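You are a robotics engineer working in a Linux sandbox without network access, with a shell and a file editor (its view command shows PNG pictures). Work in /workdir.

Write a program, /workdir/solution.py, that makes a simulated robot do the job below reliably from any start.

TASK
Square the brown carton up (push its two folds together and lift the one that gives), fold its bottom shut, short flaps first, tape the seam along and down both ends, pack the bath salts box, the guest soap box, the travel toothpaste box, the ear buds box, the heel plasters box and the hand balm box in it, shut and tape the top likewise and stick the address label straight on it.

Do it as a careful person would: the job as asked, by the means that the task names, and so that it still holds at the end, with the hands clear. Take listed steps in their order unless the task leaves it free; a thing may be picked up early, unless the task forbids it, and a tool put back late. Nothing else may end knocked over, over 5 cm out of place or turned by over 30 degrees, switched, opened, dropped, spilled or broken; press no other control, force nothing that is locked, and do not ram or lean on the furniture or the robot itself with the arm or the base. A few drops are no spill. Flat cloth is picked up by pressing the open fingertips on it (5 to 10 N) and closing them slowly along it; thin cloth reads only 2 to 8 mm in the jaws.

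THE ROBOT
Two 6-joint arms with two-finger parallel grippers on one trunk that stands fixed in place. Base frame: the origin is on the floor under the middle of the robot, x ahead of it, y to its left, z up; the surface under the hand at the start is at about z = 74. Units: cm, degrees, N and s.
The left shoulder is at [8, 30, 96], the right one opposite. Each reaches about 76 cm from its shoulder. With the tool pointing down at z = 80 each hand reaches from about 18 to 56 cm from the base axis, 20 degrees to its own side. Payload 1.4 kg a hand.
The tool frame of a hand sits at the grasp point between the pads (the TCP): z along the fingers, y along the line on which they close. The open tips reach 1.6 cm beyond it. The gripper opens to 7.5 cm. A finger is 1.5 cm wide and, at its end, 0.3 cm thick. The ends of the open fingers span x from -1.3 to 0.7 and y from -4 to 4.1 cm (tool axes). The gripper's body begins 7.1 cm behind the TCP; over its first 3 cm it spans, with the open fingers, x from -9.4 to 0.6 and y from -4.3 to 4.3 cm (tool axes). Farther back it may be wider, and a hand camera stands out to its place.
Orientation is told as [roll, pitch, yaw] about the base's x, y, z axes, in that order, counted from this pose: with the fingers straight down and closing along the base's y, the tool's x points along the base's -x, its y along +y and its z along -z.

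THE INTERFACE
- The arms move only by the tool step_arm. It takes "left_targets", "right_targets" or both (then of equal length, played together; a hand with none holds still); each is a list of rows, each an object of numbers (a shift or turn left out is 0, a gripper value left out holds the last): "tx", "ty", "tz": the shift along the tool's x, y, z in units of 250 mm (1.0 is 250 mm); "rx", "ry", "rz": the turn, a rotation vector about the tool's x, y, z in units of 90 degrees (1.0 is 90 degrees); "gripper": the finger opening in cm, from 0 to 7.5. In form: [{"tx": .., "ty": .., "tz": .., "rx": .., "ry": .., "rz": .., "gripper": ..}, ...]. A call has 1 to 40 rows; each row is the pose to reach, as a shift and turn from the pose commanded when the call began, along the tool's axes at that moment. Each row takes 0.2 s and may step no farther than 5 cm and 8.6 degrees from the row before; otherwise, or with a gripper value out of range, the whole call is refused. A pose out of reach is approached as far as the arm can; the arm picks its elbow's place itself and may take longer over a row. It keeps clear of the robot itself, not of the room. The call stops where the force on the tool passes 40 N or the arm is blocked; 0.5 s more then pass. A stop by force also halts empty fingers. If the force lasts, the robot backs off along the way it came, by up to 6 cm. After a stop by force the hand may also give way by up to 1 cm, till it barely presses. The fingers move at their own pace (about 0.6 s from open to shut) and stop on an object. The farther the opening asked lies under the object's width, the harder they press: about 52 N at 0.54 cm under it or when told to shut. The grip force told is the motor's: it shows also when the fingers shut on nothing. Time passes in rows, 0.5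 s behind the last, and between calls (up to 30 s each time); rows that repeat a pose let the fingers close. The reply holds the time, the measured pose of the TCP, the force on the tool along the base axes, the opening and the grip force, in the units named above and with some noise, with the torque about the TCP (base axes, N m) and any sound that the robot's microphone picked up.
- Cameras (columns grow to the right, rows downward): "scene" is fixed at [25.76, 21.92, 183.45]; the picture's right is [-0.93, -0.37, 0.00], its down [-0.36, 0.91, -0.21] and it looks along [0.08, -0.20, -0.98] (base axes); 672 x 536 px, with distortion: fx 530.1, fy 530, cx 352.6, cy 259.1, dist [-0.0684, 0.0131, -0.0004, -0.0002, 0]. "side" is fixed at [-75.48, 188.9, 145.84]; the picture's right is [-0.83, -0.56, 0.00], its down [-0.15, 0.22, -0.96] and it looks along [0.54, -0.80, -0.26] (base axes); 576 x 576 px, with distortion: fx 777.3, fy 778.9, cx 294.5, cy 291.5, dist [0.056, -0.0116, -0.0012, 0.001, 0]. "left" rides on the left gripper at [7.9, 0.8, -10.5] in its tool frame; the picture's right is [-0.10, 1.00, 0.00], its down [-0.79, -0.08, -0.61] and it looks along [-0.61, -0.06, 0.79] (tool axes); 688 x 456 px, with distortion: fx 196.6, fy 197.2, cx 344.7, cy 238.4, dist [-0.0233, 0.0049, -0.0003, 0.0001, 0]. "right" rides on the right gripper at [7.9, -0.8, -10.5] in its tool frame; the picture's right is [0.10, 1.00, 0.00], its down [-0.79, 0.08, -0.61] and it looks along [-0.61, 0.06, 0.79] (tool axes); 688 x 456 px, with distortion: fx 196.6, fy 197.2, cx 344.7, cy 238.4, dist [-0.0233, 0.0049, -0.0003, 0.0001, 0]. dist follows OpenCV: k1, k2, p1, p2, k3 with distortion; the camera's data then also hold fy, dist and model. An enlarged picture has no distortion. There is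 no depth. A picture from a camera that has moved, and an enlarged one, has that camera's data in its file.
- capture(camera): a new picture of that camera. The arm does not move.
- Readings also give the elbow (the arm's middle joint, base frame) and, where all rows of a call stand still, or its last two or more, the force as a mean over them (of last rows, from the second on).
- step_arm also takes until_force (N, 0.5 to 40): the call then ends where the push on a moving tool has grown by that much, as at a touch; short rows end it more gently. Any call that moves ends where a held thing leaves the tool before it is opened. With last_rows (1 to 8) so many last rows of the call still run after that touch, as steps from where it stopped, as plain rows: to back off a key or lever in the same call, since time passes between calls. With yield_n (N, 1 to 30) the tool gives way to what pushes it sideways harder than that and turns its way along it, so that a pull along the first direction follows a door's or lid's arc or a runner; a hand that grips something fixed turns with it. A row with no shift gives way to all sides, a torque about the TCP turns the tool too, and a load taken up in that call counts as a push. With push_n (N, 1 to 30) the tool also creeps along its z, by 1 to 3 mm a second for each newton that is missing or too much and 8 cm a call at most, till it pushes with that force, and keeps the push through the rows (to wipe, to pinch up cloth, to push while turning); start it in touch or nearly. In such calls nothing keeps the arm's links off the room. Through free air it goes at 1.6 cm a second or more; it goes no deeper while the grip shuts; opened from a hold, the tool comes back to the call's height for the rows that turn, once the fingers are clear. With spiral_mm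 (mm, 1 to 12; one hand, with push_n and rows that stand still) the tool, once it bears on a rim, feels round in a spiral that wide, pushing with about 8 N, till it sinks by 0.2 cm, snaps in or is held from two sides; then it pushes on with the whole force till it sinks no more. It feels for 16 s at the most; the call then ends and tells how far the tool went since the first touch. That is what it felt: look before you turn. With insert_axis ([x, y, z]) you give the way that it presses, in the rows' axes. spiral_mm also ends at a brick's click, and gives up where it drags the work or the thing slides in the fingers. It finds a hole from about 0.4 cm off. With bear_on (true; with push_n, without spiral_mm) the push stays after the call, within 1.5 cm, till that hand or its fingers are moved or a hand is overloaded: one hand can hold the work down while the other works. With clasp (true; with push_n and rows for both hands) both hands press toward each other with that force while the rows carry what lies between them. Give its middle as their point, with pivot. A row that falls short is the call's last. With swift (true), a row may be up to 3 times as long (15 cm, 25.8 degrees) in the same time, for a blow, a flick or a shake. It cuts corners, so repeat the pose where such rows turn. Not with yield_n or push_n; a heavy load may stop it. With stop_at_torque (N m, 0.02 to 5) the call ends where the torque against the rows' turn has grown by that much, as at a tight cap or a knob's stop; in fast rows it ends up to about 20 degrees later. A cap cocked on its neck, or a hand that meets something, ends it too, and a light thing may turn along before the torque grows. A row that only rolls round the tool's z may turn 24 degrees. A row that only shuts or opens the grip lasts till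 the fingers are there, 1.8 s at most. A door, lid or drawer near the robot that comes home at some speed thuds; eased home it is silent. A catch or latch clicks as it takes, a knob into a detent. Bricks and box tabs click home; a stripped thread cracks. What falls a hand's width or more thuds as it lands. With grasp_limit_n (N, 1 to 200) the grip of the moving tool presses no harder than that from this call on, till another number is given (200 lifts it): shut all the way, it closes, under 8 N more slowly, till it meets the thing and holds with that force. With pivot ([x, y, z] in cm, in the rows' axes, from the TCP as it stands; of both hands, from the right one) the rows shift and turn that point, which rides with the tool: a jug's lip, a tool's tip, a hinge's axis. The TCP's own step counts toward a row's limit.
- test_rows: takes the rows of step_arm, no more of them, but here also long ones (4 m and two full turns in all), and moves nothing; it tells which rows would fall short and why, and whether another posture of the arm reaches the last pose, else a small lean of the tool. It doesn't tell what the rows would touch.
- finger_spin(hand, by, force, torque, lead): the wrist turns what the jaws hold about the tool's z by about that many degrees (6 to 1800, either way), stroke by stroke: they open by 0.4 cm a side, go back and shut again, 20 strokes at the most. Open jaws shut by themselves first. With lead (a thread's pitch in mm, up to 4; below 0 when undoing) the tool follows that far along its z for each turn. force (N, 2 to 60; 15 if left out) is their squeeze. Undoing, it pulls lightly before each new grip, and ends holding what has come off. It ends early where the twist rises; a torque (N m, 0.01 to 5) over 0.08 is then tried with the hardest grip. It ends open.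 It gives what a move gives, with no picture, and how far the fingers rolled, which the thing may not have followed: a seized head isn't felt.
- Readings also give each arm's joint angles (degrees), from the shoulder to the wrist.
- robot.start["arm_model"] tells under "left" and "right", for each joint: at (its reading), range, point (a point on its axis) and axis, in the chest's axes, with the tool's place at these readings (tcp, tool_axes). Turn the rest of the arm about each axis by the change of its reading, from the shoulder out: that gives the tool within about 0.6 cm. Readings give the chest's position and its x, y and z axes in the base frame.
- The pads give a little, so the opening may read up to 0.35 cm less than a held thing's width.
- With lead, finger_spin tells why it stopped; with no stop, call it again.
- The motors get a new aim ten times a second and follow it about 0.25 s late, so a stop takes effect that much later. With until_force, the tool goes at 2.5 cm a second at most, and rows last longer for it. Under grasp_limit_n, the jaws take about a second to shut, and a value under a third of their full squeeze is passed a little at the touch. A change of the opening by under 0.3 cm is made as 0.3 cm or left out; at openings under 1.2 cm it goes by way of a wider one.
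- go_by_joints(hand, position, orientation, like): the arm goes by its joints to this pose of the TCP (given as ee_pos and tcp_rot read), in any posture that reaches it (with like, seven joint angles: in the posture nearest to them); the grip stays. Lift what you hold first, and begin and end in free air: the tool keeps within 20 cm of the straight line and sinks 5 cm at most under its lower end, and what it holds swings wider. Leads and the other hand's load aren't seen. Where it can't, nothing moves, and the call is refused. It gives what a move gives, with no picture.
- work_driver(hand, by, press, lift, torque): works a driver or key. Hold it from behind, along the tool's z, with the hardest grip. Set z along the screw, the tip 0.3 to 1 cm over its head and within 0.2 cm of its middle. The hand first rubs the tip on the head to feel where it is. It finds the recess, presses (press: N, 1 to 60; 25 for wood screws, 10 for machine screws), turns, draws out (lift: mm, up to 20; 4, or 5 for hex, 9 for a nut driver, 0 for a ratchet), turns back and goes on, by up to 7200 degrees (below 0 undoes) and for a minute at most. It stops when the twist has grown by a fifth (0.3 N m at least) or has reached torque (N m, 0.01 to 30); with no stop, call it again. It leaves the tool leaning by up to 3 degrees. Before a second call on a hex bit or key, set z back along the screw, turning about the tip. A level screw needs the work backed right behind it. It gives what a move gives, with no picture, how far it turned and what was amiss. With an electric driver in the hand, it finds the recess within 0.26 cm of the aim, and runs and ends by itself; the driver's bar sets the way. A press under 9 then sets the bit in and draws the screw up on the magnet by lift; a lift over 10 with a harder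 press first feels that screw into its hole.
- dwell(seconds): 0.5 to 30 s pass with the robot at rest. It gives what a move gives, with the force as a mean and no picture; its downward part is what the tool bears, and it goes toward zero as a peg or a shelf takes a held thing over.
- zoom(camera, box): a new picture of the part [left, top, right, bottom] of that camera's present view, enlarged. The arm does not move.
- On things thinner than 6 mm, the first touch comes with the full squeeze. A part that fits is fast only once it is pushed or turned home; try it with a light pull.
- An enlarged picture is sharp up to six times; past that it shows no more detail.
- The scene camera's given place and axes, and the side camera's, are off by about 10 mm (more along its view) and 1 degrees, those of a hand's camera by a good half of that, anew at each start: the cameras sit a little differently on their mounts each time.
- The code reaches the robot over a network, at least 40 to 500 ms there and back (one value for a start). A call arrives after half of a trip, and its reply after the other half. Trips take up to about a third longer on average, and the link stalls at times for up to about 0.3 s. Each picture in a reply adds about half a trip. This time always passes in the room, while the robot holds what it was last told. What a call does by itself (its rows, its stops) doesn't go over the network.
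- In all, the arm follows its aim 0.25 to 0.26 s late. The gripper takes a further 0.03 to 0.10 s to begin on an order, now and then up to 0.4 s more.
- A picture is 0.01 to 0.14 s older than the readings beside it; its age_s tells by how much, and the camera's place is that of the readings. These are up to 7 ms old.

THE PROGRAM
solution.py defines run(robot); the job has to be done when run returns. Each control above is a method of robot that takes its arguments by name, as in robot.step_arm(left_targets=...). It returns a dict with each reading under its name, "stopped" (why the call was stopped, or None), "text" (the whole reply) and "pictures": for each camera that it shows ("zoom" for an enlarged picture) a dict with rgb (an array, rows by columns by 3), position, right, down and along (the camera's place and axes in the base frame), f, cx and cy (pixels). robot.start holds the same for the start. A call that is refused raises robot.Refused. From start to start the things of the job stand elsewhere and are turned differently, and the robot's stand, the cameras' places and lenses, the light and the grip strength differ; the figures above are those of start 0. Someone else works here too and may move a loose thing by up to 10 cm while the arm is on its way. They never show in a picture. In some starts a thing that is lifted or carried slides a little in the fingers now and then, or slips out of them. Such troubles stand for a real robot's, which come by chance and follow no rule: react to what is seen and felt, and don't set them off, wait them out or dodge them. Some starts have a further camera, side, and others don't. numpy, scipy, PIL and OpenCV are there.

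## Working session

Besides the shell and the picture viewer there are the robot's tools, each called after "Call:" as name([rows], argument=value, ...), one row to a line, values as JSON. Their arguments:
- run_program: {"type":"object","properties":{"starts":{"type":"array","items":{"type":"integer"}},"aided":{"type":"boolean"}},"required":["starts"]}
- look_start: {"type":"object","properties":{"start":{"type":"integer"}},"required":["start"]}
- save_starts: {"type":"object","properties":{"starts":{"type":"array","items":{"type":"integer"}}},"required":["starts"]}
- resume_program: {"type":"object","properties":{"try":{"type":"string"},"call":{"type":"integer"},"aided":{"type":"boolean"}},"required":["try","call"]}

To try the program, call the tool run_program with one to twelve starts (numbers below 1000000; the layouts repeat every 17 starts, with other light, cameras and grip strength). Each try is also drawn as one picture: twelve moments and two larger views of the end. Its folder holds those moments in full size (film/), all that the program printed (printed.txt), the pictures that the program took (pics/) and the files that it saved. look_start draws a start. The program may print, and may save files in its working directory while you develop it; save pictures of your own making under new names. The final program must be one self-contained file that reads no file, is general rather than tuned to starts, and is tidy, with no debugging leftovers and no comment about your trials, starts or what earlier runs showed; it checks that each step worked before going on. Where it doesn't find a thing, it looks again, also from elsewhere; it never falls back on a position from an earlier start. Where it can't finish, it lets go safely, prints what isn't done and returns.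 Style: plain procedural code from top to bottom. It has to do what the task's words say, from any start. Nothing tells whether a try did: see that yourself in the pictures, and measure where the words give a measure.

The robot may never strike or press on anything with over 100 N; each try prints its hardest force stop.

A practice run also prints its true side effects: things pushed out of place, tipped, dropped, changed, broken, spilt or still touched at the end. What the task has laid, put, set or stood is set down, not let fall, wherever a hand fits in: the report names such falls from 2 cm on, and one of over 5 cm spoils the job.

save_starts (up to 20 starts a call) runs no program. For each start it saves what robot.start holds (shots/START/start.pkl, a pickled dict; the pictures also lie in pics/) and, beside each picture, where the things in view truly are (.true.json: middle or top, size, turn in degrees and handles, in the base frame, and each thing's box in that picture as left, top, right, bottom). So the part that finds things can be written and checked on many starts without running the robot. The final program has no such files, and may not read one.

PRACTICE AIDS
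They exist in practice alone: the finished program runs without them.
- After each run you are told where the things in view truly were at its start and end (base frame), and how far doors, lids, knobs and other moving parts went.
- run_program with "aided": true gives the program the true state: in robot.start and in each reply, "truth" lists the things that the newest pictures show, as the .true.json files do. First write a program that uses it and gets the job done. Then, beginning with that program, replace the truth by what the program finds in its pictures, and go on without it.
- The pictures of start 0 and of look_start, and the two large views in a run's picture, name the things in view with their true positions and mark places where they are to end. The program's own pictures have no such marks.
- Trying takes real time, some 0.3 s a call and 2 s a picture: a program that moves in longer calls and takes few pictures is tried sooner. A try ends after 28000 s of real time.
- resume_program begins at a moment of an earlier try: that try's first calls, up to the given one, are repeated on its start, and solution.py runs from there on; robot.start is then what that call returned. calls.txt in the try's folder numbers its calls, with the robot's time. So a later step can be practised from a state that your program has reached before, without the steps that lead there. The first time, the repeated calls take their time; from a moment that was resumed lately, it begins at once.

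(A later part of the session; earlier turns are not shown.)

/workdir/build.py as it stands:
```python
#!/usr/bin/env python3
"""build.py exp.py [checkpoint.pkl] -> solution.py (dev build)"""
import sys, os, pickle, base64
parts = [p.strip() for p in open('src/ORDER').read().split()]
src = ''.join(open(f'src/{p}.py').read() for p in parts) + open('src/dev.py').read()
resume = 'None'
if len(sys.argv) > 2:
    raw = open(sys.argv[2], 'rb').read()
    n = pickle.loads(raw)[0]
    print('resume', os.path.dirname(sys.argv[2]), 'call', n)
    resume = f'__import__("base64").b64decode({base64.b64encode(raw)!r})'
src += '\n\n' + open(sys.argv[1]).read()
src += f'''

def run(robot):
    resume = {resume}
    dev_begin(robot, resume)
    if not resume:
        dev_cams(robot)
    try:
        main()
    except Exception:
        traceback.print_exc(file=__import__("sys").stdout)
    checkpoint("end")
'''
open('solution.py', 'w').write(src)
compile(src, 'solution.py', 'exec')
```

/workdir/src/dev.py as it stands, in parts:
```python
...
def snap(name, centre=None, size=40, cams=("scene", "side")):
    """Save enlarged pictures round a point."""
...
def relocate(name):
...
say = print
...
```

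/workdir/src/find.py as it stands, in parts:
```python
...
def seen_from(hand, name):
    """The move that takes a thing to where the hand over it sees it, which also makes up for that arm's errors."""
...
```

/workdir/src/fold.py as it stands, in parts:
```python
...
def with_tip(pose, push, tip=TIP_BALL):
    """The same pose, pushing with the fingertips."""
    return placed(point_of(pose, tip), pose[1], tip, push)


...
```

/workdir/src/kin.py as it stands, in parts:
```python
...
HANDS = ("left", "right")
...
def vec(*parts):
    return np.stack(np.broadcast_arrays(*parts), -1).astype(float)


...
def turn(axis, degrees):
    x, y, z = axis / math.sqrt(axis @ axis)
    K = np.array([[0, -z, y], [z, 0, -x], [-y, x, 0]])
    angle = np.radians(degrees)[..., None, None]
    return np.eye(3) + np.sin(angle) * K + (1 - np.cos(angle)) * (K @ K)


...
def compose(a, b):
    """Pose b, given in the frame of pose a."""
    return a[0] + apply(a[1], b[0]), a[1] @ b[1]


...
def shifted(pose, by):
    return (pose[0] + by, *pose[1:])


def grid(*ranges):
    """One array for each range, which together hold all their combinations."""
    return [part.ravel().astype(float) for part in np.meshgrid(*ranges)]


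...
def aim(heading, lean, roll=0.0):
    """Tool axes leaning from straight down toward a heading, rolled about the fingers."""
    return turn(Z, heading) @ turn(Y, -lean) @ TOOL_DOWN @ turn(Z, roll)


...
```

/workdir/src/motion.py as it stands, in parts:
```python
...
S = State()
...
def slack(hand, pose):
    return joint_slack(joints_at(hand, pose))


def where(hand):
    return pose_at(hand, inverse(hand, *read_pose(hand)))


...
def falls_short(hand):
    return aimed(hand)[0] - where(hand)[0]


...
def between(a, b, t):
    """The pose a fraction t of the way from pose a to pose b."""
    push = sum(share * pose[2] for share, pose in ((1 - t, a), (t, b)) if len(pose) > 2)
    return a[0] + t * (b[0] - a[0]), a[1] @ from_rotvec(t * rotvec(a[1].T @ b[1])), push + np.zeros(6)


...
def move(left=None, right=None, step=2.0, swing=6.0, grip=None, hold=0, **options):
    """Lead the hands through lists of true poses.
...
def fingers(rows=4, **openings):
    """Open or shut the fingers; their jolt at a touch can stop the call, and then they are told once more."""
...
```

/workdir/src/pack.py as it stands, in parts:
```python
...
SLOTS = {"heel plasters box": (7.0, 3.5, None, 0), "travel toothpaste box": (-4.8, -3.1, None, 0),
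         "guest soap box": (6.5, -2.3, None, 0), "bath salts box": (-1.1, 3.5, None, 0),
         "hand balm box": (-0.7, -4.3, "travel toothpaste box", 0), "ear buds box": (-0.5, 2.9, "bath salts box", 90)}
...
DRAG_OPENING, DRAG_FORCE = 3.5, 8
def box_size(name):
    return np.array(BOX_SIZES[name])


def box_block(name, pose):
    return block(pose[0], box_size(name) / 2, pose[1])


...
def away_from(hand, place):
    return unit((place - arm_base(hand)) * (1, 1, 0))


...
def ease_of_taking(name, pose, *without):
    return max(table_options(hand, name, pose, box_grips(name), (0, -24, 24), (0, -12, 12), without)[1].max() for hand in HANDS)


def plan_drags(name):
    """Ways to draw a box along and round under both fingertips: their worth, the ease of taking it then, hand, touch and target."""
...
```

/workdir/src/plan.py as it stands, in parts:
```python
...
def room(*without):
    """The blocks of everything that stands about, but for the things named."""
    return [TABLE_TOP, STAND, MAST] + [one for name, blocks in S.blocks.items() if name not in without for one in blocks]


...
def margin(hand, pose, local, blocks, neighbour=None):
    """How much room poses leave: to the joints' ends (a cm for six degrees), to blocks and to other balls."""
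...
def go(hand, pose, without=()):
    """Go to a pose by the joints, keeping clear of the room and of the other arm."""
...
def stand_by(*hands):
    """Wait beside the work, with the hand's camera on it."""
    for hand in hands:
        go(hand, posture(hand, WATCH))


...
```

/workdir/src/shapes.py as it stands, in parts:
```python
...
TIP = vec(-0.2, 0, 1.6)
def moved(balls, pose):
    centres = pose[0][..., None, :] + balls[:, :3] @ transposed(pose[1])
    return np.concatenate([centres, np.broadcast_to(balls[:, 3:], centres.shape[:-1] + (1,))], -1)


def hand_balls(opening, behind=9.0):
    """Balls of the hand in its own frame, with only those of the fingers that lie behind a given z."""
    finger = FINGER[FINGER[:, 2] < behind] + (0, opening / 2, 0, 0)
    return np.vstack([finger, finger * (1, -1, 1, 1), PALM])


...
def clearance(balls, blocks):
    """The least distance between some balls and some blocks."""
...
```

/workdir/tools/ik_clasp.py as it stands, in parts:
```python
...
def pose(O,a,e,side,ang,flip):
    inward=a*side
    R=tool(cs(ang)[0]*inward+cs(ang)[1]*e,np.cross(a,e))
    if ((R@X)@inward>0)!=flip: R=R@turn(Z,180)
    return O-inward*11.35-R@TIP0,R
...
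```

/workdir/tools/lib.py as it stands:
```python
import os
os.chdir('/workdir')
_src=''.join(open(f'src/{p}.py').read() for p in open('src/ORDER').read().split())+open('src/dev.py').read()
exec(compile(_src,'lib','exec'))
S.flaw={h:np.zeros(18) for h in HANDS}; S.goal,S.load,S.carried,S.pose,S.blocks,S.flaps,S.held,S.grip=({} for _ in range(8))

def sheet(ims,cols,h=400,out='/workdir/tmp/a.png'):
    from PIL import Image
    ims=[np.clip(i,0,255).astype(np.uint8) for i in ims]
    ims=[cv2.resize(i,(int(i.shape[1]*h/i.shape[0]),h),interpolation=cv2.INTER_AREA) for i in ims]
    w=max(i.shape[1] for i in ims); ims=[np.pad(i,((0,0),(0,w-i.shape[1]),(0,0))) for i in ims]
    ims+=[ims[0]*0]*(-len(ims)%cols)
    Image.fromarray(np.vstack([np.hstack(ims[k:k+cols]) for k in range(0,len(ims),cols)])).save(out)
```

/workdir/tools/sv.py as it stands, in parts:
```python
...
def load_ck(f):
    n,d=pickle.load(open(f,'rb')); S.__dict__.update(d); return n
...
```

Call:
run_program(starts=[39,48,29,19], aided=true)

```text
start 39: the program ran to its end; ended at 562 s after 268 calls; force stops 1, the hardest at 41 N; side effects: none; picture: runs/114_start39/film.png
truly, at the start (base frame, cm): brown carton middle [50.3, 3.5, 74.2], turned -90.0 degrees; bath salts box middle [52.3, 31.6, 76.0], turned -140.0 degrees; brown carton inside top [45.8, 3.5, 81.8], turned -90.0 degrees; guest soap box middle [43.6, 20.6, 75.5], turned 149.0 degrees; travel toothpaste box middle [70.2, 3.2, 75.4], turned -93.0 degrees; ear buds box middle [60.4, -30.4, 75.9], turned 28.0 degrees; heel plasters box middle [54.5, 46.1, 75.2], turned -149.0 degrees; hand balm box middle [46.7, -31.2, 76.0], turned -75.0 degrees; address label middle [69.8, 25.5, 81.5], turned -74.0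 degrees; brown carton left bottom flap middle [41.8, 7.0, 74.8], turned to 0.0 degrees (shut 90.0, open 0.0); brown carton front bottom flap middle [41.4, 3.5, 74.2], turned to 0.0 degrees (shut 90.0, open 0.0); brown carton back bottom flap middle [41.3, -11.5, 75.1], turned to 0.0 degrees (shut 90.0, open 0.0); brown carton left wall middle [50.3, 7.0, 74.8], turned to 2.0 degrees (shut 90.0, open 0.0); brown carton right bottom flap middle [41.7, -15.0, 74.4], turned to -0.0 degrees (shut 90.0, open 0.0); brown carton back wall middle [50.2, -11.5, 75.1], turned to 178.0 degrees (shut 90.0, open 0.0); brown carton left top flap middle [58.8, 7.0, 74.8], turned to 0.0 degrees (shut 90.0, open 0.0)
truly, at the end (base frame, cm): brown carton middle [49.9, 3.5, 74.2], turned -88.0 degrees; bath salts box middle [52.3, 31.6, 76.0], turned -140.0 degrees; brown carton inside top [45.4, 3.3, 81.8], turned -88.0 degrees; guest soap box middle [40.1, 39.9, 75.5], turned -164.0 degrees; travel toothpaste box middle [70.3, 3.2, 75.4], turned -93.0 degrees; ear buds box middle [63.1, -36.0, 75.9], turned -6.0 degrees; heel plasters box middle [54.5, 46.1, 75.2], turned -149.0 degrees; hand balm box middle [48.0, -35.9, 76.0], turned 172.0 degrees; address label middle [69.8, 25.5, 81.5], turned -74.0 degrees; red tape gun middle [42.8, -52.3, 76.9], turned 54.0 degrees; brown carton right bottom flap middle [41.9, -15.3, 74.4], turned to -0.0 degrees (shut 90.0, open 0.0); brown carton back bottom flap middle [41.4, -11.8, 75.1], turned to 0.0 degrees (shut 90.0, open 0.0); brown carton right wall middle [50.4, -15.1, 74.4], turned to 2.0 degrees (shut 90.0, open 0.0); brown carton back wall middle [50.3, -11.5, 75.1], turned to 178.0 degrees (shut 90.0, open 0.0); brown carton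 left bottom flap middle [41.3, 6.7, 74.8], turned to 0.0 degrees (shut 90.0, open 0.0); brown carton right top flap middle [58.9, -14.8, 74.4], turned to -0.0 degrees (shut 90.0, open 0.0)
truly, parts that move: brown carton left bottom flap turns from 90 (shut) to 0 (open) degrees: 0 at the start, 0 to 0 on the way, 0 at the end; brown carton front bottom flap turns from 90 (shut) to 0 (open) degrees: 0 at the start, 0 to 0 on the way, 0 at the end; brown carton back bottom flap turns from 90 (shut) to 0 (open) degrees: 0 at the start, 0 to 0 on the way, 0 at the end; brown carton left wall turns from 90 (shut) to 0 (open) degrees: 2 at the start, 2 to 2 on the way, 2 at the end; brown carton right bottom flap turns from 90 (shut) to 0 (open) degrees: -0 at the start, -0 to -0 on the way, -0 at the end; brown carton back wall turns from 90 (shut) to 0 (open) degrees: 178 at the start, 178 to 178 on the way, 178 at the end; brown carton left top flap turns from 90 (shut) to 0 (open) degrees: 0 at the start, 0 to 0.2 on the way, 0.2 at the end; brown carton right wall turns from 90 (shut) to 0 (open) degrees: 2 at the start, 2 to 2 on the way, 2 at the end
134 make room Trouble: a move was stopped
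176 make room Trouble: a move was stopped
193 make room Trouble: a place is out of reach
244 make room Trouble: a place is out of reach
260 make room Trouble: a place is out of reach
GAVE UP make room

start 48: the program ran to its end; ended at 582 s after 289 calls; force stops 0; side effects: none; picture: runs/114_start48/film.png
truly, at the start (base frame, cm): brown carton middle [47.3, 5.4, 74.2], turned -97.0 degrees; bath salts box middle [37.7, 39.7, 76.0], turned -99.0 degrees; brown carton inside top [42.8, 5.9, 81.8], turned -97.0 degrees; guest soap box middle [46.0, 24.3, 75.5], turned -84.0 degrees; travel toothpaste box middle [71.0, 6.9, 75.4], turned -80.0 degrees; ear buds box middle [68.3, -11.0, 75.9], turned -83.0 degrees; heel plasters box middle [52.8, 37.1, 75.2], turned -124.0 degrees; hand balm box middle [39.4, -26.5, 76.0], turned -43.0 degrees; address label middle [71.3, 28.5, 81.5], turned -103.0 degrees; brown carton left bottom flap middle [39.3, 9.9, 74.8], turned to 0.0 degrees (shut 90.0, open 0.0); brown carton back bottom flap middle [36.6, -8.4, 75.1], turned to 0.0 degrees (shut 90.0, open 0.0); brown carton front bottom flap middle [38.4, 6.5, 74.2], turned to 0.0 degrees (shut 90.0, open 0.0); brown carton right bottom flap middle [36.6, -11.9, 74.4], turned to -0.0 degrees (shut 90.0, open 0.0); brown carton left wall middle [47.7, 8.9, 74.8], turned to 2.0 degrees (shut 90.0, open 0.0); brown carton back wall middle [45.5, -9.5, 75.1], turned to 178.0 degrees (shut 90.0, open 0.0); brown carton left top flap middle [56.1, 7.9, 74.8], turned to 0.0 degrees (shut 90.0, open 0.0)
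truly, at the end (base frame, cm): brown carton middle [47.1, 5.4, 74.2], turned -97.0 degrees; bath salts box middle [37.7, 39.7, 76.0], turned -99.0 degrees; brown carton inside top [42.7, 5.9, 81.8], turned -97.0 degrees; guest soap box middle [40.3, 56.1, 75.5], turned -143.0 degrees; travel toothpaste box middle [39.4, 28.1, 75.4], turned -3.0 degrees; ear buds box middle [68.3, -11.0, 75.9], turned -83.0 degrees; heel plasters box middle [52.8, 37.1, 75.2], turned -124.0 degrees; hand balm box middle [47.5, -35.9, 76.0], turned 172.0 degrees; address label middle [71.3, 28.5, 81.5], turned -103.0 degrees; red tape gun middle [42.9, -55.1, 76.9], turned 35.0 degrees; brown carton right bottom flap middle [36.6, -12.0, 74.4], turned to -0.0 degrees (shut 90.0, open 0.0); brown carton right wall middle [45.0, -13.0, 74.4], turned to 2.0 degrees (shut 90.0, open 0.0); brown carton back bottom flap middle [36.6, -8.5, 75.1], turned to 0.0 degrees (shut 90.0, open 0.0); brown carton left bottom flap middle [39.1, 9.8, 74.8], turned to 0.0 degrees (shut 90.0, open 0.0); brown carton back wall middle [45.4, -9.5, 75.1], turned to 178.0 degrees (shut 90.0, open 0.0); brown carton right top flap middle [53.4, -14.0, 74.4], turned to -0.0 degrees (shut 90.0, open 0.0)
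truly, parts that move: brown carton left bottom flap turns from 90 (shut) to 0 (open) degrees: 0 at the start, 0 to 0 on the way, 0 at the end; brown carton back bottom flap turns from 90 (shut) to 0 (open) degrees: 0 at the start, 0 to 0 on the way, 0 at the end; brown carton front bottom flap turns from 90 (shut) to 0 (open) degrees: 0 at the start, 0 to 0 on the way, 0 at the end; brown carton right bottom flap turns from 90 (shut) to 0 (open) degrees: -0 at the start, -0 to -0 on the way, -0 at the end; brown carton left wall turns from 90 (shut) to 0 (open) degrees: 2 at the start, 2 to 2 on the way, 2 at the end; brown carton back wall turns from 90 (shut) to 0 (open) degrees: 178 at the start, 178 to 178 on the way, 178 at the end; brown carton left top flap turns from 90 (shut) to 0 (open) degrees: 0 at the start, 0 to 0.1 on the way, 0.1 at the end; brown carton back top flap turns from 90 (shut) to 0 (open) degrees: 0 at the start, 0 to 0 on the way, 0 at the end
201 make room Trouble: a place is out of reach
217 make room Trouble: a place is out of reach
233 make room Trouble: a place is out of reach
265 make room Trouble: a place is out of reach
281 make room Trouble: a place is out of reach
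GAVE UP make room

start 29: the program ran to its end; ended at 627 s after 245 calls; force stops 0; side effects: none; picture: runs/114_start29/film.png
truly, at the start (base frame, cm): brown carton middle [49.0, 7.5, 74.2], turned -90.0 degrees; bath salts box middle [36.9, 27.2, 76.0], turned 73.0 degrees; brown carton inside top [44.5, 7.5, 81.8], turned -90.0 degrees; guest soap box middle [41.4, 49.0, 75.5], turned 18.0 degrees; travel toothpaste box middle [69.6, 23.5, 75.4], turned -2.0 degrees; ear buds box middle [66.8, -0.1, 75.9], turned -74.0 degrees; heel plasters box middle [47.0, 23.4, 75.2], turned -113.0 degrees; hand balm box middle [69.6, -22.5, 76.0], turned 86.0 degrees; address label middle [61.5, 37.5, 81.5], turned -90.0 degrees; brown carton back bottom flap middle [40.1, -7.5, 75.1], turned to 0.0 degrees (shut 90.0, open 0.0); brown carton right bottom flap middle [40.5, -11.0, 74.4], turned to -0.0 degrees (shut 90.0, open 0.0); brown carton front bottom flap middle [40.1, 7.5, 74.2], turned to 0.0 degrees (shut 90.0, open 0.0); brown carton left bottom flap middle [40.5, 11.0, 74.8], turned to 0.0 degrees (shut 90.0, open 0.0); brown carton back wall middle [49.0, -7.5, 75.1], turned to 178.0 degrees (shut 90.0, open 0.0); brown carton left wall middle [49.0, 11.0, 74.8], turned to 2.0 degrees (shut 90.0, open 0.0); brown carton back top flap middle [57.9, -7.5, 75.1], turned to 0.0 degrees (shut 90.0, open 0.0)
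truly, at the end (base frame, cm): brown carton middle [49.0, 7.5, 74.2], turned -90.0 degrees; bath salts box middle [36.9, 27.2, 76.0], turned 73.0 degrees; brown carton inside top [44.5, 7.5, 81.8], turned -90.0 degrees; guest soap box middle [41.4, 49.0, 75.5], turned 18.0 degrees; travel toothpaste box middle [69.6, 23.5, 75.4], turned -2.0 degrees; ear buds box middle [66.8, -0.3, 75.9], turned -73.0 degrees; heel plasters box middle [47.7, 39.2, 75.2], turned -167.0 degrees; hand balm box middle [51.6, -36.0, 76.0], turned -8.0 degrees; address label middle [61.5, 37.5, 81.5], turned -90.0 degrees; red tape gun middle [42.8, -55.5, 76.9], turned 45.0 degrees; brown carton left bottom flap middle [40.5, 11.0, 74.8], turned to 0.0 degrees (shut 90.0, open 0.0); brown carton right bottom flap middle [40.5, -11.0, 74.4], turned to -0.0 degrees (shut 90.0, open 0.0); label feeder middle [64.1, 37.5, 77.7], turned -90.0 degrees; brown carton left wall middle [49.0, 11.0, 74.8], turned to 2.0 degrees (shut 90.0, open 0.0); brown carton right wall middle [49.0, -11.0, 74.4], turned to 2.0 degrees (shut 90.0, open 0.0); brown carton back bottom flap middle [40.1, -7.5, 75.1], turned to 0.0 degrees (shut 90.0, open 0.0)
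truly, parts that move: brown carton back bottom flap turns from 90 (shut) to 0 (open) degrees: 0 at the start, 0 to 0 on the way, 0 at the end; brown carton right bottom flap turns from 90 (shut) to 0 (open) degrees: -0 at the start, -0 to -0 on the way, -0 at the end; brown carton front bottom flap turns from 90 (shut) to 0 (open) degrees: 0 at the start, 0 to 0 on the way, 0 at the end; brown carton left bottom flap turns from 90 (shut) to 0 (open) degrees: 0 at the start, 0 to 0 on the way, 0 at the end; brown carton back wall turns from 90 (shut) to 0 (open) degrees: 178 at the start, 178 to 178 on the way, 178 at the end; brown carton left wall turns from 90 (shut) to 0 (open) degrees: 2 at the start, 2 to 2 on the way, 2 at the end; brown carton back top flap turns from 90 (shut) to 0 (open) degrees: 0 at the start, 0 to 0 on the way, 0 at the end; brown carton left top flap turns from 90 (shut) to 0 (open) degrees: 0 at the start, 0 to 0 on the way, 0 at the end
156 make room Trouble: a place is out of reach
172 make room Trouble: a place is out of reach
188 make room Trouble: a place is out of reach
204 make room Trouble: a place is out of reach
237 make room Trouble: a place is out of reach
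GAVE UP make room

start 19: the program ran to its end; ended at 530 s after 220 calls; force stops 0; side effects: none; picture: runs/114_start19/film.png
truly, at the start (base frame, cm): bath salts box middle [39.9, 29.5, 76.0], turned -13.0 degrees; brown carton inside top [44.8, -9.1, 81.8], turned -91.0 degrees; guest soap box middle [36.9, 13.5, 75.5], turned 115.0 degrees; travel toothpaste box middle [67.2, 0.0, 75.4], turned -96.0 degrees; ear buds box middle [66.8, -37.4, 75.9], turned 73.0 degrees; heel plasters box middle [55.6, 15.0, 75.2], turned -94.0 degrees; hand balm box middle [42.9, -38.8, 76.0], turned 71.0 degrees; address label middle [64.7, 18.4, 81.5], turned -80.0 degrees; brown carton back bottom flap middle [40.1, -24.0, 75.1], turned to 0.0 degrees (shut 90.0, open 0.0); brown carton front bottom flap middle [40.3, -9.1, 74.2], turned to 0.0 degrees (shut 90.0, open 0.0); brown carton left bottom flap middle [40.8, -5.6, 74.8], turned to 0.0 degrees (shut 90.0, open 0.0); brown carton right bottom flap middle [40.5, -27.6, 74.4], turned to -0.0 degrees (shut 90.0, open 0.0); brown carton back wall middle [49.0, -24.2, 75.1], turned to 178.0 degrees (shut 90.0, open 0.0); brown carton left wall middle [49.3, -5.7, 74.8], turned to 2.0 degrees (shut 90.0, open 0.0); brown carton right wall middle [49.0, -27.7, 74.4], turned to 2.0 degrees (shut 90.0, open 0.0); brown carton back top flap middle [57.9, -24.3, 75.1], turned to 0.0 degrees (shut 90.0, open 0.0)
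truly, at the end (base frame, cm): brown carton middle [48.9, -9.5, 74.2], turned -90.0 degrees; bath salts box middle [39.9, 29.5, 76.0], turned -13.0 degrees; brown carton inside top [44.4, -9.5, 81.9], turned -90.0 degrees; guest soap box middle [51.3, 24.1, 75.5], turned 172.0 degrees; travel toothpaste box middle [66.9, -51.5, 75.4], turned 161.0 degrees; ear buds box middle [66.8, -37.4, 75.9], turned 73.0 degrees; heel plasters box middle [47.6, 39.8, 75.2], turned 13.0 degrees; hand balm box middle [55.1, -59.3, 76.0], turned -31.0 degrees; address label middle [64.7, 18.4, 81.5], turned -80.0 degrees; brown carton right bottom flap middle [40.4, -28.0, 74.4], turned to -0.0 degrees (shut 90.0, open 0.0); brown carton back bottom flap middle [40.0, -24.5, 75.1], turned to 0.0 degrees (shut 90.0, open 0.0); brown carton right wall middle [48.9, -28.0, 74.4], turned to 2.0 degrees (shut 90.0, open 0.0); brown carton back wall middle [48.9, -24.5, 75.1], turned to 178.0 degrees (shut 90.0, open 0.0); red tape gun middle [43.4, -55.2, 76.9], turned 44.0 degrees; brown carton right top flap middle [57.4, -28.0, 74.5], turned to -0.0 degrees (shut 90.0, open 0.0); brown carton back top flap middle [57.8, -24.5, 75.1], turned to 0.0 degrees (shut 90.0, open 0.0)
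truly, parts that move: brown carton back bottom flap turns from 90 (shut) to 0 (open) degrees: 0 at the start, 0 to 0 on the way, 0 at the end; brown carton front bottom flap turns from 90 (shut) to 0 (open) degrees: 0 at the start, 0 to 0.1 on the way, 0.1 at the end; brown carton left bottom flap turns from 90 (shut) to 0 (open) degrees: 0 at the start, 0 to 0 on the way, 0 at the end; brown carton right bottom flap turns from 90 (shut) to 0 (open) degrees: -0 at the start, -0 to -0 on the way, -0 at the end; brown carton back wall turns from 90 (shut) to 0 (open) degrees: 178 at the start, 178 to 178 on the way, 178 at the end; brown carton left wall turns from 90 (shut) to 0 (open) degrees: 2 at the start, 2 to 2 on the way, 2 at the end; brown carton right wall turns from 90 (shut) to 0 (open) degrees: 2 at the start, 2 to 2 on the way, 2 at the end; brown carton back top flap turns from 90 (shut) to 0 (open) degrees: 0 at the start, 0 to 0 on the way, 0 at the end
ALL DONE
```

```bash
cd /workdir && for s in 39 48 29 19; do echo "== $s"; grep -E "drag|TROUBLE|seen from|SEEN (trav|ear)|call |gap|shift" runs/114_start$s/log.txt | cut -c1-210 | tail -n +4 | head -19; done
```

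```text
== 39
91 seen from left 78.7 [ 0.1 -0.3 -0.2] 0.4
93 gap 5.2 5.2 [ 0.   0.  -0.1]
106 shift hand balm box right [1.5 1.5 0.4] (hd -75 lean 6 q [ 44.   6. -98.]) (hd 172 lean 6 q [71.  0.  0.]) [ 48. -36.  76.]
110 seen from right 55.6 [-0.1  0.4 -1.4] 1.3
115 gap 4.7 4.8 [0.1 0.1 0.1]
126 SEEN ear b -0.0,-0.0,-1 moved 0.3
127 shift ear buds box right [1.5 1.5 0.4] (hd 27 lean 30 q [ 31. -15. -27.]) (hd -6 lean 30 q [35. -0. -0.]) [ 64.  -36.   75.9]
131 seen from right 79.6 [ 0.3  0.4 -0.1] 0.8
133 gap 4.7 4.8 [ 0.1 -0.   0.2]
  [call 134 step_arm: stopped in row 4 (right hand): the held thing left the tool; the comma F [-0.4, -0.2, -0.1] [-8.8, 0.7, -0.8]]
134 TROUBLE Trouble('a move was stopped') @ clear_table:2755 > move_aside:2655 > shift_box:2549 > take_box:2465 > lift:704 > move:322 > play:348  th=2.0  [50.3, 3.5, 74.2] -90.0 0
150 SEEN ear b -0.0,0.0,-1 moved 0.1
151 shift ear buds box right [1.5 1.5 0.4] (hd 27 lean 30 q [ 29. -15. -27.]) (hd -6 lean 30 q [35. -0. -0.]) [ 64.  -36.   75.9]
155 seen from right 79.6 [ 0.4  0.4 -0.1] 0.9
157 gap 4.7 4.8 [ 0.2 -0.   0.2]
165 SEEN ear b 0.1,0.1,1 moved 0.8
168 SEEN trave -0.0,0.2,0 moved 0.2
168 drag travel toothpaste box left (hd -13 lean 51 q [12. -5. -6.]) (hd 37 lean 51 q [ 44. -43. -52.]) [67.2  9.4 75.4] 137.4
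172 seen from left 31.0 [3.4 0.7 1.1] 2.2
== 48
89 seen from left 78.7 [ 0.1  0.1 -0.3] 0.8
91 gap 5.2 5.2 [-0.   0.1  0.1]
108 shift hand balm box right [1.5 1.5 0.6] (hd -134 lean 18 q [ 57.  10. -27.]) (hd 82 lean 18 q [ 47. -17.  80.]) [ 48. -36.  76.]
112 seen from right 78.3 [ 0.1  0.1 -0.3] 0.7
114 gap 5.5 5.6 [0.1 0.1 0.2]
124 SEEN trave 0.2,-0.1,-0 moved 0.1
124 drag travel toothpaste box left (hd -0 lean 51 q [ 13. -17. -11.]) (hd 35 lean 51 q [ 39. -45. -51.]) [65.2  6.8 75.4] 134.8
127 seen from left 44.8 [0.6 0.2 0.6] 7.3
130 SEEN trave 0.1,-0.1,1 moved 0.1
142 SEEN trave 0.2,0.1,0 moved 6.0
142 drag travel toothpaste box left (hd 0 lean 51 q [ 13. -17. -12.]) (hd 35 lean 51 q [ 40. -45. -52.]) [65.2  7.  75.4] 135.4
146 seen from left 46.9 [2.3 0.5 0.1] 0.3
149 SEEN trave 0.1,-0.1,1 moved 0.1
161 SEEN trave 0.1,0.1,0 moved 6.0
161 drag travel toothpaste box left (hd 0 lean 51 q [ 13. -17. -12.]) (hd 35 lean 51 q [ 39. -45. -51.]) [65.2  7.  75.4] 135.2
165 seen from left 78.1 [ 0.2 -0.1 -0.1] 0.4
177 SEEN trave 0.1,0.1,0 moved 6.0
178 shift travel toothpaste box left [-0.1  1.2 -0. ] (hd -47 lean 55 q [10. 26. 37.]) (hd -3 lean 54 q [-64.  -1.   2.]) [40.  28.  75.4]
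182 seen from left 65.6 [ 0.6 -0.3 -0.3] 5.6
== 29
89 seen from left 77.8 [ 0.2  0.2 -0.3] 0.4
91 gap 4.9 5.0 [ 0.1 -0.1  0.2]
102 shift hand balm box right [1.5 1.5 0.5] (hd -4 lean 42 q [21.  9.  8.]) (hd -97 lean 42 q [ 65.  42. 102.]) [ 52. -36.  76.]
105 seen from right 78.3 [0.2 0.1 0. ] 0.3
107 gap 5.5 5.6 [ 0.1 -0.   0.2]
118 SEEN ear b 0.0,0.2,0 moved 0.1
118 drag ear buds box right (hd 16 lean 51 q [10.  9.  6.]) (hd 66 lean 51 q [ 28. -34. -34.]) [63.8  0.1 75.9] 156.1
122 seen from right 80.8 [0.2 0.1 0.1] 0.1
135 SEEN ear b -0.0,0.3,-1 moved 3.0
135 drag ear buds box right (hd 15 lean 54 q [ 4. 11.  7.]) (hd 65 lean 54 q [ 21. -31. -27.]) [63.8  6.2 75.9] 155.4
139 seen from right 80.8 [0.3 0.  0.1] 0.4
152 SEEN ear b -0.0,0.3,-0 moved 6.9
152 drag ear buds box right (hd 17 lean 54 q [ 3. 10.  6.]) (hd 67 lean 54 q [ 22. -32. -28.]) [63.8  6.  75.9] 156.6
156 seen from right 80.8 [0.3 0.  0.1] 0.6
156 TROUBLE Trouble('a place is out of reach') @ clear_table:2755 > move_aside:2652 > make_takeable:2518 > drag_box:2503 > move:307 > require:191  th=2.0  [49.0, 7.5, 74.2] -90.0 0
168 SEEN ear b -0.0,0.2,0 moved 0.1
168 drag ear buds box right (hd 17 lean 54 q [3. 9. 6.]) (hd 67 lean 54 q [ 23. -33. -29.]) [63.8  5.9 75.9] 157.2
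172 seen from right 80.8 [0.3 0.1 0.1] 0.1
172 TROUBLE Trouble('a place is out of reach') @ clear_table:2755 > move_aside:2652 > make_takeable:2518 > drag_box:2503 > move:307 > require:191  th=2.0  [49.0, 7.5, 74.2] -90.0 0
== 19
90 seen from right 77.8 [ 0.4  0.3 -0.2] 0.8
92 gap 4.7 4.8 [ 0.  -0.   0.3]
103 shift heel plasters box left [0.8 1.5 0.5] (hd 62 lean 6 q [66. -6. 94.]) (hd -167 lean 6 q [71. -0.  0.]) [48.  40.  75.2]
107 seen from left 72.5 [ 0.1  0.  -0.2] 0.0
109 gap 4.9 5.0 [ 0.1 -0.1  0.4]
122 shift guest soap box left [1.5 1.5 0.3] (hd -65 lean 24 q [11. 16. 38.]) (hd -7 lean 24 q [19. -0.  0.]) [52.  24.  75.5]
126 seen from left 78.7 [ 0.2 -0.3 -0. ] 0.1
128 gap 5.2 5.2 [ 0.2 -0.1  0.2]
141 SEEN trave 0.1,-0.1,0 moved 0.1
141 drag travel toothpaste box left (hd -6 lean 54 q [ 10. -19. -15.]) (hd -56 lean 54 q [20. 28. 23.]) [67.3 -0.1 75.4] 34.2
145 seen from left 46.6 [2.6 0.4 0.4] 0.5
148 SEEN trave 0.2,-0.0,-0 moved 0.1
161 SEEN trave 0.2,-0.0,0 moved 0.1
161 drag travel toothpaste box left (hd -6 lean 51 q [ 13. -17. -14.]) (hd -41 lean 51 q [-1. 14. 11.]) [61.4 -0.  75.4] 49.2
165 seen from left 36.2 [1.3 0.3 1.4] 15.2
168 SEEN trave 0.1,-0.0,-0 moved 0.1
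181 SEEN trave 0.1,-0.0,0 moved 6.0
181 drag travel toothpaste box right (hd -6 lean 51 q [14. 25. 26.]) (hd 44 lean 51 q [ 14. -20. -14.]) [67.4 -0.  75.4] 134.3
185 seen from right 37.9 [1.1 0.  1.2] 20.1
```

```bash
cd /workdir && grep -n "^def gt\|^def close_up\|^def fl\|^def errors\|^def desc" -A7 src/dev.py | cut -d- -f2- | cut -c1-220 | head -50; cat > exp/dr.py <<'EOF'
def main():
    name='ear buds box'
    def true():
        S.robot.capture(camera='scene'); t=S.robot.truth[name]; return t['centre'],t['yaw']
    for F in (8,15):
        relocate(name)
        _,_,hand,grip,target=max(plan_drags(name),key=lambda p:p[0])
        target=(S.pose[name][0]-3*X,turn(Z,25.)@S.pose[name][1])
        path = [compose(between(S.pose[name], target, t), grip) for t in np.linspace(0, 1, 4)]
        fingers(**{hand: DRAG_OPENING}); go(hand, shifted(path[0], 4 * Z))
        seen = seen_from(hand, name); path = [compose(seen, pose) for pose in path]
        pressing = [with_tip(pose, -F * Z) for pose in path]
        move(**{hand:[shifted(path[0], 3 * Z), path[0]]},step=0.7,hold=2); say('touch',falls_short(hand),S.now[hand+'_ft_force'],true())
        move(**{hand:pressing[:1]},step=0.7,hold=2); say('press',F,falls_short(hand),S.now[hand+'_ft_force'],true())
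        snap(f'90{F:02d}',S.pose[name][0],22,('scene','left'))
        for p in pressing[1:]:
            move(**{hand:[p]},step=0.7,hold=1); say('drag',falls_short(hand),S.now[hand+'_ft_force'],true())
        move(**{hand:[path[-1],shifted(path[-1],4*Z)]}); stand_by(hand)
EOF
python3 build.py exp/dr.py runs/114_start29/ck_02.pkl
```

```text
101:def close_up(name, hand, point, size):
    """Enlarged hand camera picture round a point."""
    c = S.robot.capture(camera=hand)["pictures"][hand]
    u = project_dev(c, point)[0]
    w = size / np.linalg.norm(np.array(point) - c["position"]) * c["f"] / 2
    H, W = c["rgb"].shape[:2]
    box = [int(max(0, u[0] - w)), int(max(0, u[1] - w * 0.75)), int(min(W, u[0] + w)), int(min(H, u[1] + w * 0.75))]
    try:
-
122:def desc(hand, P):
    z = P[1][:, 2]
    return f"(hd {heading_of(z):.0f} lean {np.degrees(np.arccos(-z[2])):.0f} q {joints_at(hand, P)[3:].round(0)})"


def peek(name, hand, eye, target, size):
    """dev: hand camera close-up from a place"""
    cam = vec(7.9, 0.8 * SIDE[hand], -10.5)
-
141:def errors(T=None, only=None):
    out = []
    for k, t in (T or S.robot.truth).items():
        n = NAMES.get(k, k)
        if n not in THINGS or only and n not in only: continue
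        if n not in S.pose: out.append(n[:5] + ' MISSING'); continue
        p, R = S.pose[n]
        if n == 'carton': p = point_of((p, R), wall_frame('front', S.shear)[0])
-
176:def flap_text(T):
    return " ".join("".join(w[0] for w in k.split()[2:4]) + f"={t['now']:.0f}" for k, t in sorted(T.items()) if 'now' in t and 'flap' in k and abs(t['now']) > 0.7)


180:def fl(tag=''):
    T = S.robot.truth; c = T.get('brown carton', {})
    return f"{tag} th={theta(T)} {flap_text(T)} {c.get('centre')} {c.get('yaw')} {c.get('tilt')}"


def carton_truth(T):
    A = []; B = []; th = theta(T) or S.shear; flaps = {}
    if 'brown carton' in T: A.append(wall_frame('front', th)[0]); B.append(T['brown carton']['centre'])
-
261:def gt(tag=''):
    """roller place in seam coordinates, by the readings"""
    t = seam_direction(); o = roller_spot(0, 0); B = np.array([t, np.cross(Z, t), Z])
    G = compose(where('right'), invert(S.grip['right']))
    beta = np.degrees(np.arctan2(-G[1][:, 0] @ t, -G[1][2, 0]))
    c = S.robot.truth.get('brown carton', {})
    return f"{tag} roller {(B @ (point_of(G, ROLLER) - o)).round(1)} b={beta:.0f} C {c.get('centre')} {c.get('yaw')}"

resume runs/114_start29 call 82
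```

Call:
resume_program(try="runs/114_start29", call=82, aided=true)

```text
start 29: the program ran to its end; ended at 341 s after 42 calls; force stops 0; side effects: none; picture: runs/115_start29/film.png
truly, at the start (base frame, cm): brown carton middle [49.0, 7.5, 74.2], turned -90.0 degrees; bath salts box middle [36.9, 27.2, 76.0], turned 73.0 degrees; brown carton inside top [44.5, 7.5, 81.8], turned -90.0 degrees; guest soap box middle [41.4, 49.0, 75.5], turned 18.0 degrees; travel toothpaste box middle [69.6, 23.5, 75.4], turned -2.0 degrees; ear buds box middle [66.8, -0.1, 75.9], turned -74.0 degrees; heel plasters box middle [47.0, 23.4, 75.2], turned -113.0 degrees; hand balm box middle [69.6, -22.5, 76.0], turned 86.0 degrees; address label middle [61.5, 37.5, 81.5], turned -90.0 degrees; brown carton back bottom flap middle [40.1, -7.5, 75.1], turned to 0.0 degrees (shut 90.0, open 0.0); brown carton right bottom flap middle [40.5, -11.0, 74.4], turned to -0.0 degrees (shut 90.0, open 0.0); brown carton front bottom flap middle [40.1, 7.5, 74.2], turned to 0.0 degrees (shut 90.0, open 0.0); brown carton left bottom flap middle [40.5, 11.0, 74.8], turned to 0.0 degrees (shut 90.0, open 0.0); brown carton back wall middle [49.0, -7.5, 75.1], turned to 178.0 degrees (shut 90.0, open 0.0); brown carton left wall middle [49.0, 11.0, 74.8], turned to 2.0 degrees (shut 90.0, open 0.0); brown carton back top flap middle [57.9, -7.5, 75.1], turned to 0.0 degrees (shut 90.0, open 0.0)
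truly, at the end (base frame, cm): brown carton middle [49.0, 7.5, 74.2], turned -90.0 degrees; bath salts box middle [36.9, 27.2, 76.0], turned 73.0 degrees; brown carton inside top [44.5, 7.5, 81.8], turned -90.0 degrees; guest soap box middle [41.4, 49.0, 75.5], turned 18.0 degrees; travel toothpaste box middle [69.6, 23.5, 75.4], turned -2.0 degrees; ear buds box middle [66.8, -0.1, 75.9], turned -74.0 degrees; heel plasters box middle [47.0, 23.4, 75.2], turned -113.0 degrees; hand balm box middle [69.6, -22.5, 76.0], turned 86.0 degrees; address label middle [61.5, 37.5, 81.5], turned -90.0 degrees; red tape gun middle [42.8, -55.5, 76.9], turned 45.0 degrees; brown carton right bottom flap middle [40.5, -11.0, 74.4], turned to -0.0 degrees (shut 90.0, open 0.0); brown carton right wall middle [49.0, -11.0, 74.4], turned to 2.0 degrees (shut 90.0, open 0.0); brown carton back bottom flap middle [40.1, -7.5, 75.1], turned to 0.0 degrees (shut 90.0, open 0.0); brown carton back wall middle [49.0, -7.5, 75.1], turned to 178.0 degrees (shut 90.0, open 0.0); brown carton right top flap middle [57.5, -11.0, 74.4], turned to -0.0 degrees (shut 90.0, open 0.0); brown carton back top flap middle [57.9, -7.5, 75.1], turned to 0.0 degrees (shut 90.0, open 0.0)
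truly, parts that move: brown carton back bottom flap turns from 90 (shut) to 0 (open) degrees: 0 at the start, 0 to 0 on the way, 0 at the end; brown carton right bottom flap turns from 90 (shut) to 0 (open) degrees: -0 at the start, -0 to -0 on the way, -0 at the end; brown carton front bottom flap turns from 90 (shut) to 0 (open) degrees: 0 at the start, 0 to 0 on the way, 0 at the end; brown carton left bottom flap turns from 90 (shut) to 0 (open) degrees: 0 at the start, 0 to 0 on the way, 0 at the end; brown carton back wall turns from 90 (shut) to 0 (open) degrees: 178 at the start, 178 to 178 on the way, 178 at the end; brown carton left wall turns from 90 (shut) to 0 (open) degrees: 2 at the start, 2 to 2 on the way, 2 at the end; brown carton back top flap turns from 90 (shut) to 0 (open) degrees: 0 at the start, 0 to 0 on the way, 0 at the end; brown carton left top flap turns from 90 (shut) to 0 (open) degrees: 0 at the start, 0 to 0 on the way, 0 at the end
touch [-0.2  -0.03 -0.62] [-0.9, -0.2, 2.9] ([66.8, -0.1, 75.9], -74.0)
press 8 [-0.16  0.01 -0.18] [-4.7, -1.6, 9.6] ([66.8, -0.1, 75.9], -74.0)
drag [-0.5   0.04 -0.24] [5.9, 3.5, 7.3] ([66.8, -0.1, 75.9], -74.0)
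drag [-0.54 -0.09 -0.28] [4.9, 3.2, 6.2] ([66.8, -0.1, 75.9], -74.0)
drag [-0.61 -0.19 -0.29] [7.6, 4.6, 5.2] ([66.8, -0.1, 75.9], -74.0)
touch [-0.1  -0.22 -0.62] [-4.1, -3.6, 2.7] ([66.8, -0.1, 75.9], -74.0)
press 15 [ 0.04 -0.22  0.22] [-0.1, 0.0, 16.3] ([66.8, -0.1, 75.9], -74.0)
drag [-0.35  0.14  0.14] [4.9, 2.9, 14.2] ([66.8, -0.1, 75.9], -74.0)
drag [-0.22  0.04  0.12] [2.9, 3.3, 13.9] ([66.8, -0.1, 75.9], -74.0)
drag [-0.47  0.22  0.2 ] [2.1, 1.2, 13.5] ([66.8, -0.1, 75.9], -74.0)
```

```bash
cd /workdir && export OMP_NUM_THREADS=1 OPENBLAS_NUM_THREADS=1 && cat > tmp/q5.py <<'EOF'
exec(open('/workdir/tools/sv.py').read())
for d in ['113_start39','110_start19','113_start29','113_start48']:
    load_ck(f'runs/{d}/ck_02.pkl'); S.robot=None
    for name in SLOTS:
        e=ease_of_taking(name,S.pose[name])
        if e<0.7:
            start,(length,width,height)=S.pose[name],box_size(name)
            say('==',d,name,start[0],round(e,2))
            place,lean,skew,side,roll=grid((-1,0,1),range(24,70,3),range(-40,41,10),(90,-90),range(0,360,30))
            R=aim(side+skew,lean,roll)
            for over in (1.0,1.8):
              tips=vec(place*(length/2-1.8),np.sign(side)*width/2,height/2)+over*R[:,:,2]/np.maximum(abs(R[:,1:2,2]),0.3)+0.2*Z
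              poses=compose(start,(tips-R@TIP,R))
              for hand in HANDS:
                m=np.minimum(margin(hand,poses,hand_balls(0),room(name)),slack(hand,shifted(poses,0.7*away_from(hand,start[0])))/6+0.5)
                m=np.minimum(m,5*clearance(moved(hand_balls(0,-2.0),poses),[box_block(name,start)])+1)
                k=np.argmax(np.minimum(m,1.2)-abs(skew)/60-lean/100); lv=roll%180==0; k2=np.argmax(np.where(lv,np.minimum(m,1.2)-abs(skew)/60-lean/100,-99))
                if m[k]>-1: say('  ',over,hand,m[k].round(1),place[k],lean[k],skew[k],roll[k],' level:',m[k2].round(1),place[k2],lean[k2],skew[k2])
            T=(start[0]-4*X,start[1]); say('   4 nearer',round(ease_of_taking(name,T),2),[round(ease_of_taking(name,(start[0]-2*X,turn(Z,a)@start[1])),2) for a in (-40.,-25.,25.,40.)])
EOF
python3 tmp/q5.py
```

```text
== 113_start39 travel toothpaste box [70.24  3.64 75.4 ] -1.92
   1.0 left 1.8 1.0 45.0 0.0 270.0  level: -0.4 1.0 57.0 0.0
   1.0 right 1.4 -1.0 57.0 0.0 90.0  level: -2.2 -1.0 66.0 10.0
   1.8 left 1.3 1.0 51.0 0.0 270.0  level: -0.9 1.0 57.0 0.0
   1.8 right 0.3 -1.0 60.0 0.0 90.0  level: -2.2 -1.0 66.0 20.0
   4 nearer -1.02 [-0.16, -0.5, 0.83, 0.79]
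== 110_start19 travel toothpaste box [67.43 -0.12 75.4 ] -0.05
   1.0 left 1.9 0.0 48.0 0.0 270.0  level: 1.3 1.0 54.0 0.0
   1.0 right 1.6 -1.0 42.0 0.0 60.0  level: 1.3 -1.0 48.0 10.0
   1.8 left 1.3 0.0 51.0 0.0 270.0  level: 0.3 1.0 54.0 -10.0
   1.8 right 1.3 -1.0 54.0 0.0 60.0  level: 0.4 -1.0 51.0 10.0
   4 nearer 0.42 [0.98, 0.97, -0.26, 0.84]
== 110_start19 ear buds box [ 67.1 -37.7  75.9] 0.49
   1.0 right 1.6 -1.0 24.0 0.0 240.0  level: 1.6 -1.0 36.0 0.0
   1.8 right 1.2 -1.0 36.0 0.0 30.0  level: 1.4 -1.0 39.0 0.0
   4 nearer 1.02 [1.5, 1.43, 1.02, 1.5]
== 113_start29 ear buds box [66.83  0.21 75.9 ] 0.04
   1.0 left 1.6 1.0 54.0 0.0 300.0  level: 1.0 1.0 54.0 -30.0
   1.0 right 1.7 -1.0 45.0 0.0 90.0  level: 0.7 -1.0 54.0 10.0
   1.8 left 1.3 1.0 48.0 -10.0 270.0  level: -0.3 1.0 57.0 -30.0
   1.8 right 1.6 -1.0 48.0 0.0 90.0  level: -0.2 -1.0 57.0 0.0
   4 nearer 0.69 [0.74, 0.21, 1.02, 1.36]
== 113_start48 travel toothpaste box [71.53  7.09 75.4 ] -0.11
   1.0 left 1.5 1.0 42.0 0.0 270.0  level: 1.1 1.0 54.0 -40.0
   1.0 right -0.9 -1.0 69.0 0.0 90.0  level: -6.4 -1.0 24.0 0.0
   1.8 left 1.3 1.0 51.0 0.0 270.0  level: 0.1 1.0 54.0 -30.0
   4 nearer 0.97 [-0.88, -2.02, 1.5, 1.5]
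== 113_start48 ear buds box [ 68.83 -10.88  75.9 ] 0.13
   1.0 left -0.8 1.0 69.0 -10.0 270.0  level: -6.3 -1.0 24.0 0.0
   1.0 right 2.2 -1.0 39.0 0.0 90.0  level: 1.6 -1.0 51.0 0.0
   1.8 right 1.6 -1.0 42.0 0.0 90.0  level: 0.9 -1.0 51.0 0.0
   4 nearer 0.97 [1.5, 1.02, 0.21, 1.02]
```

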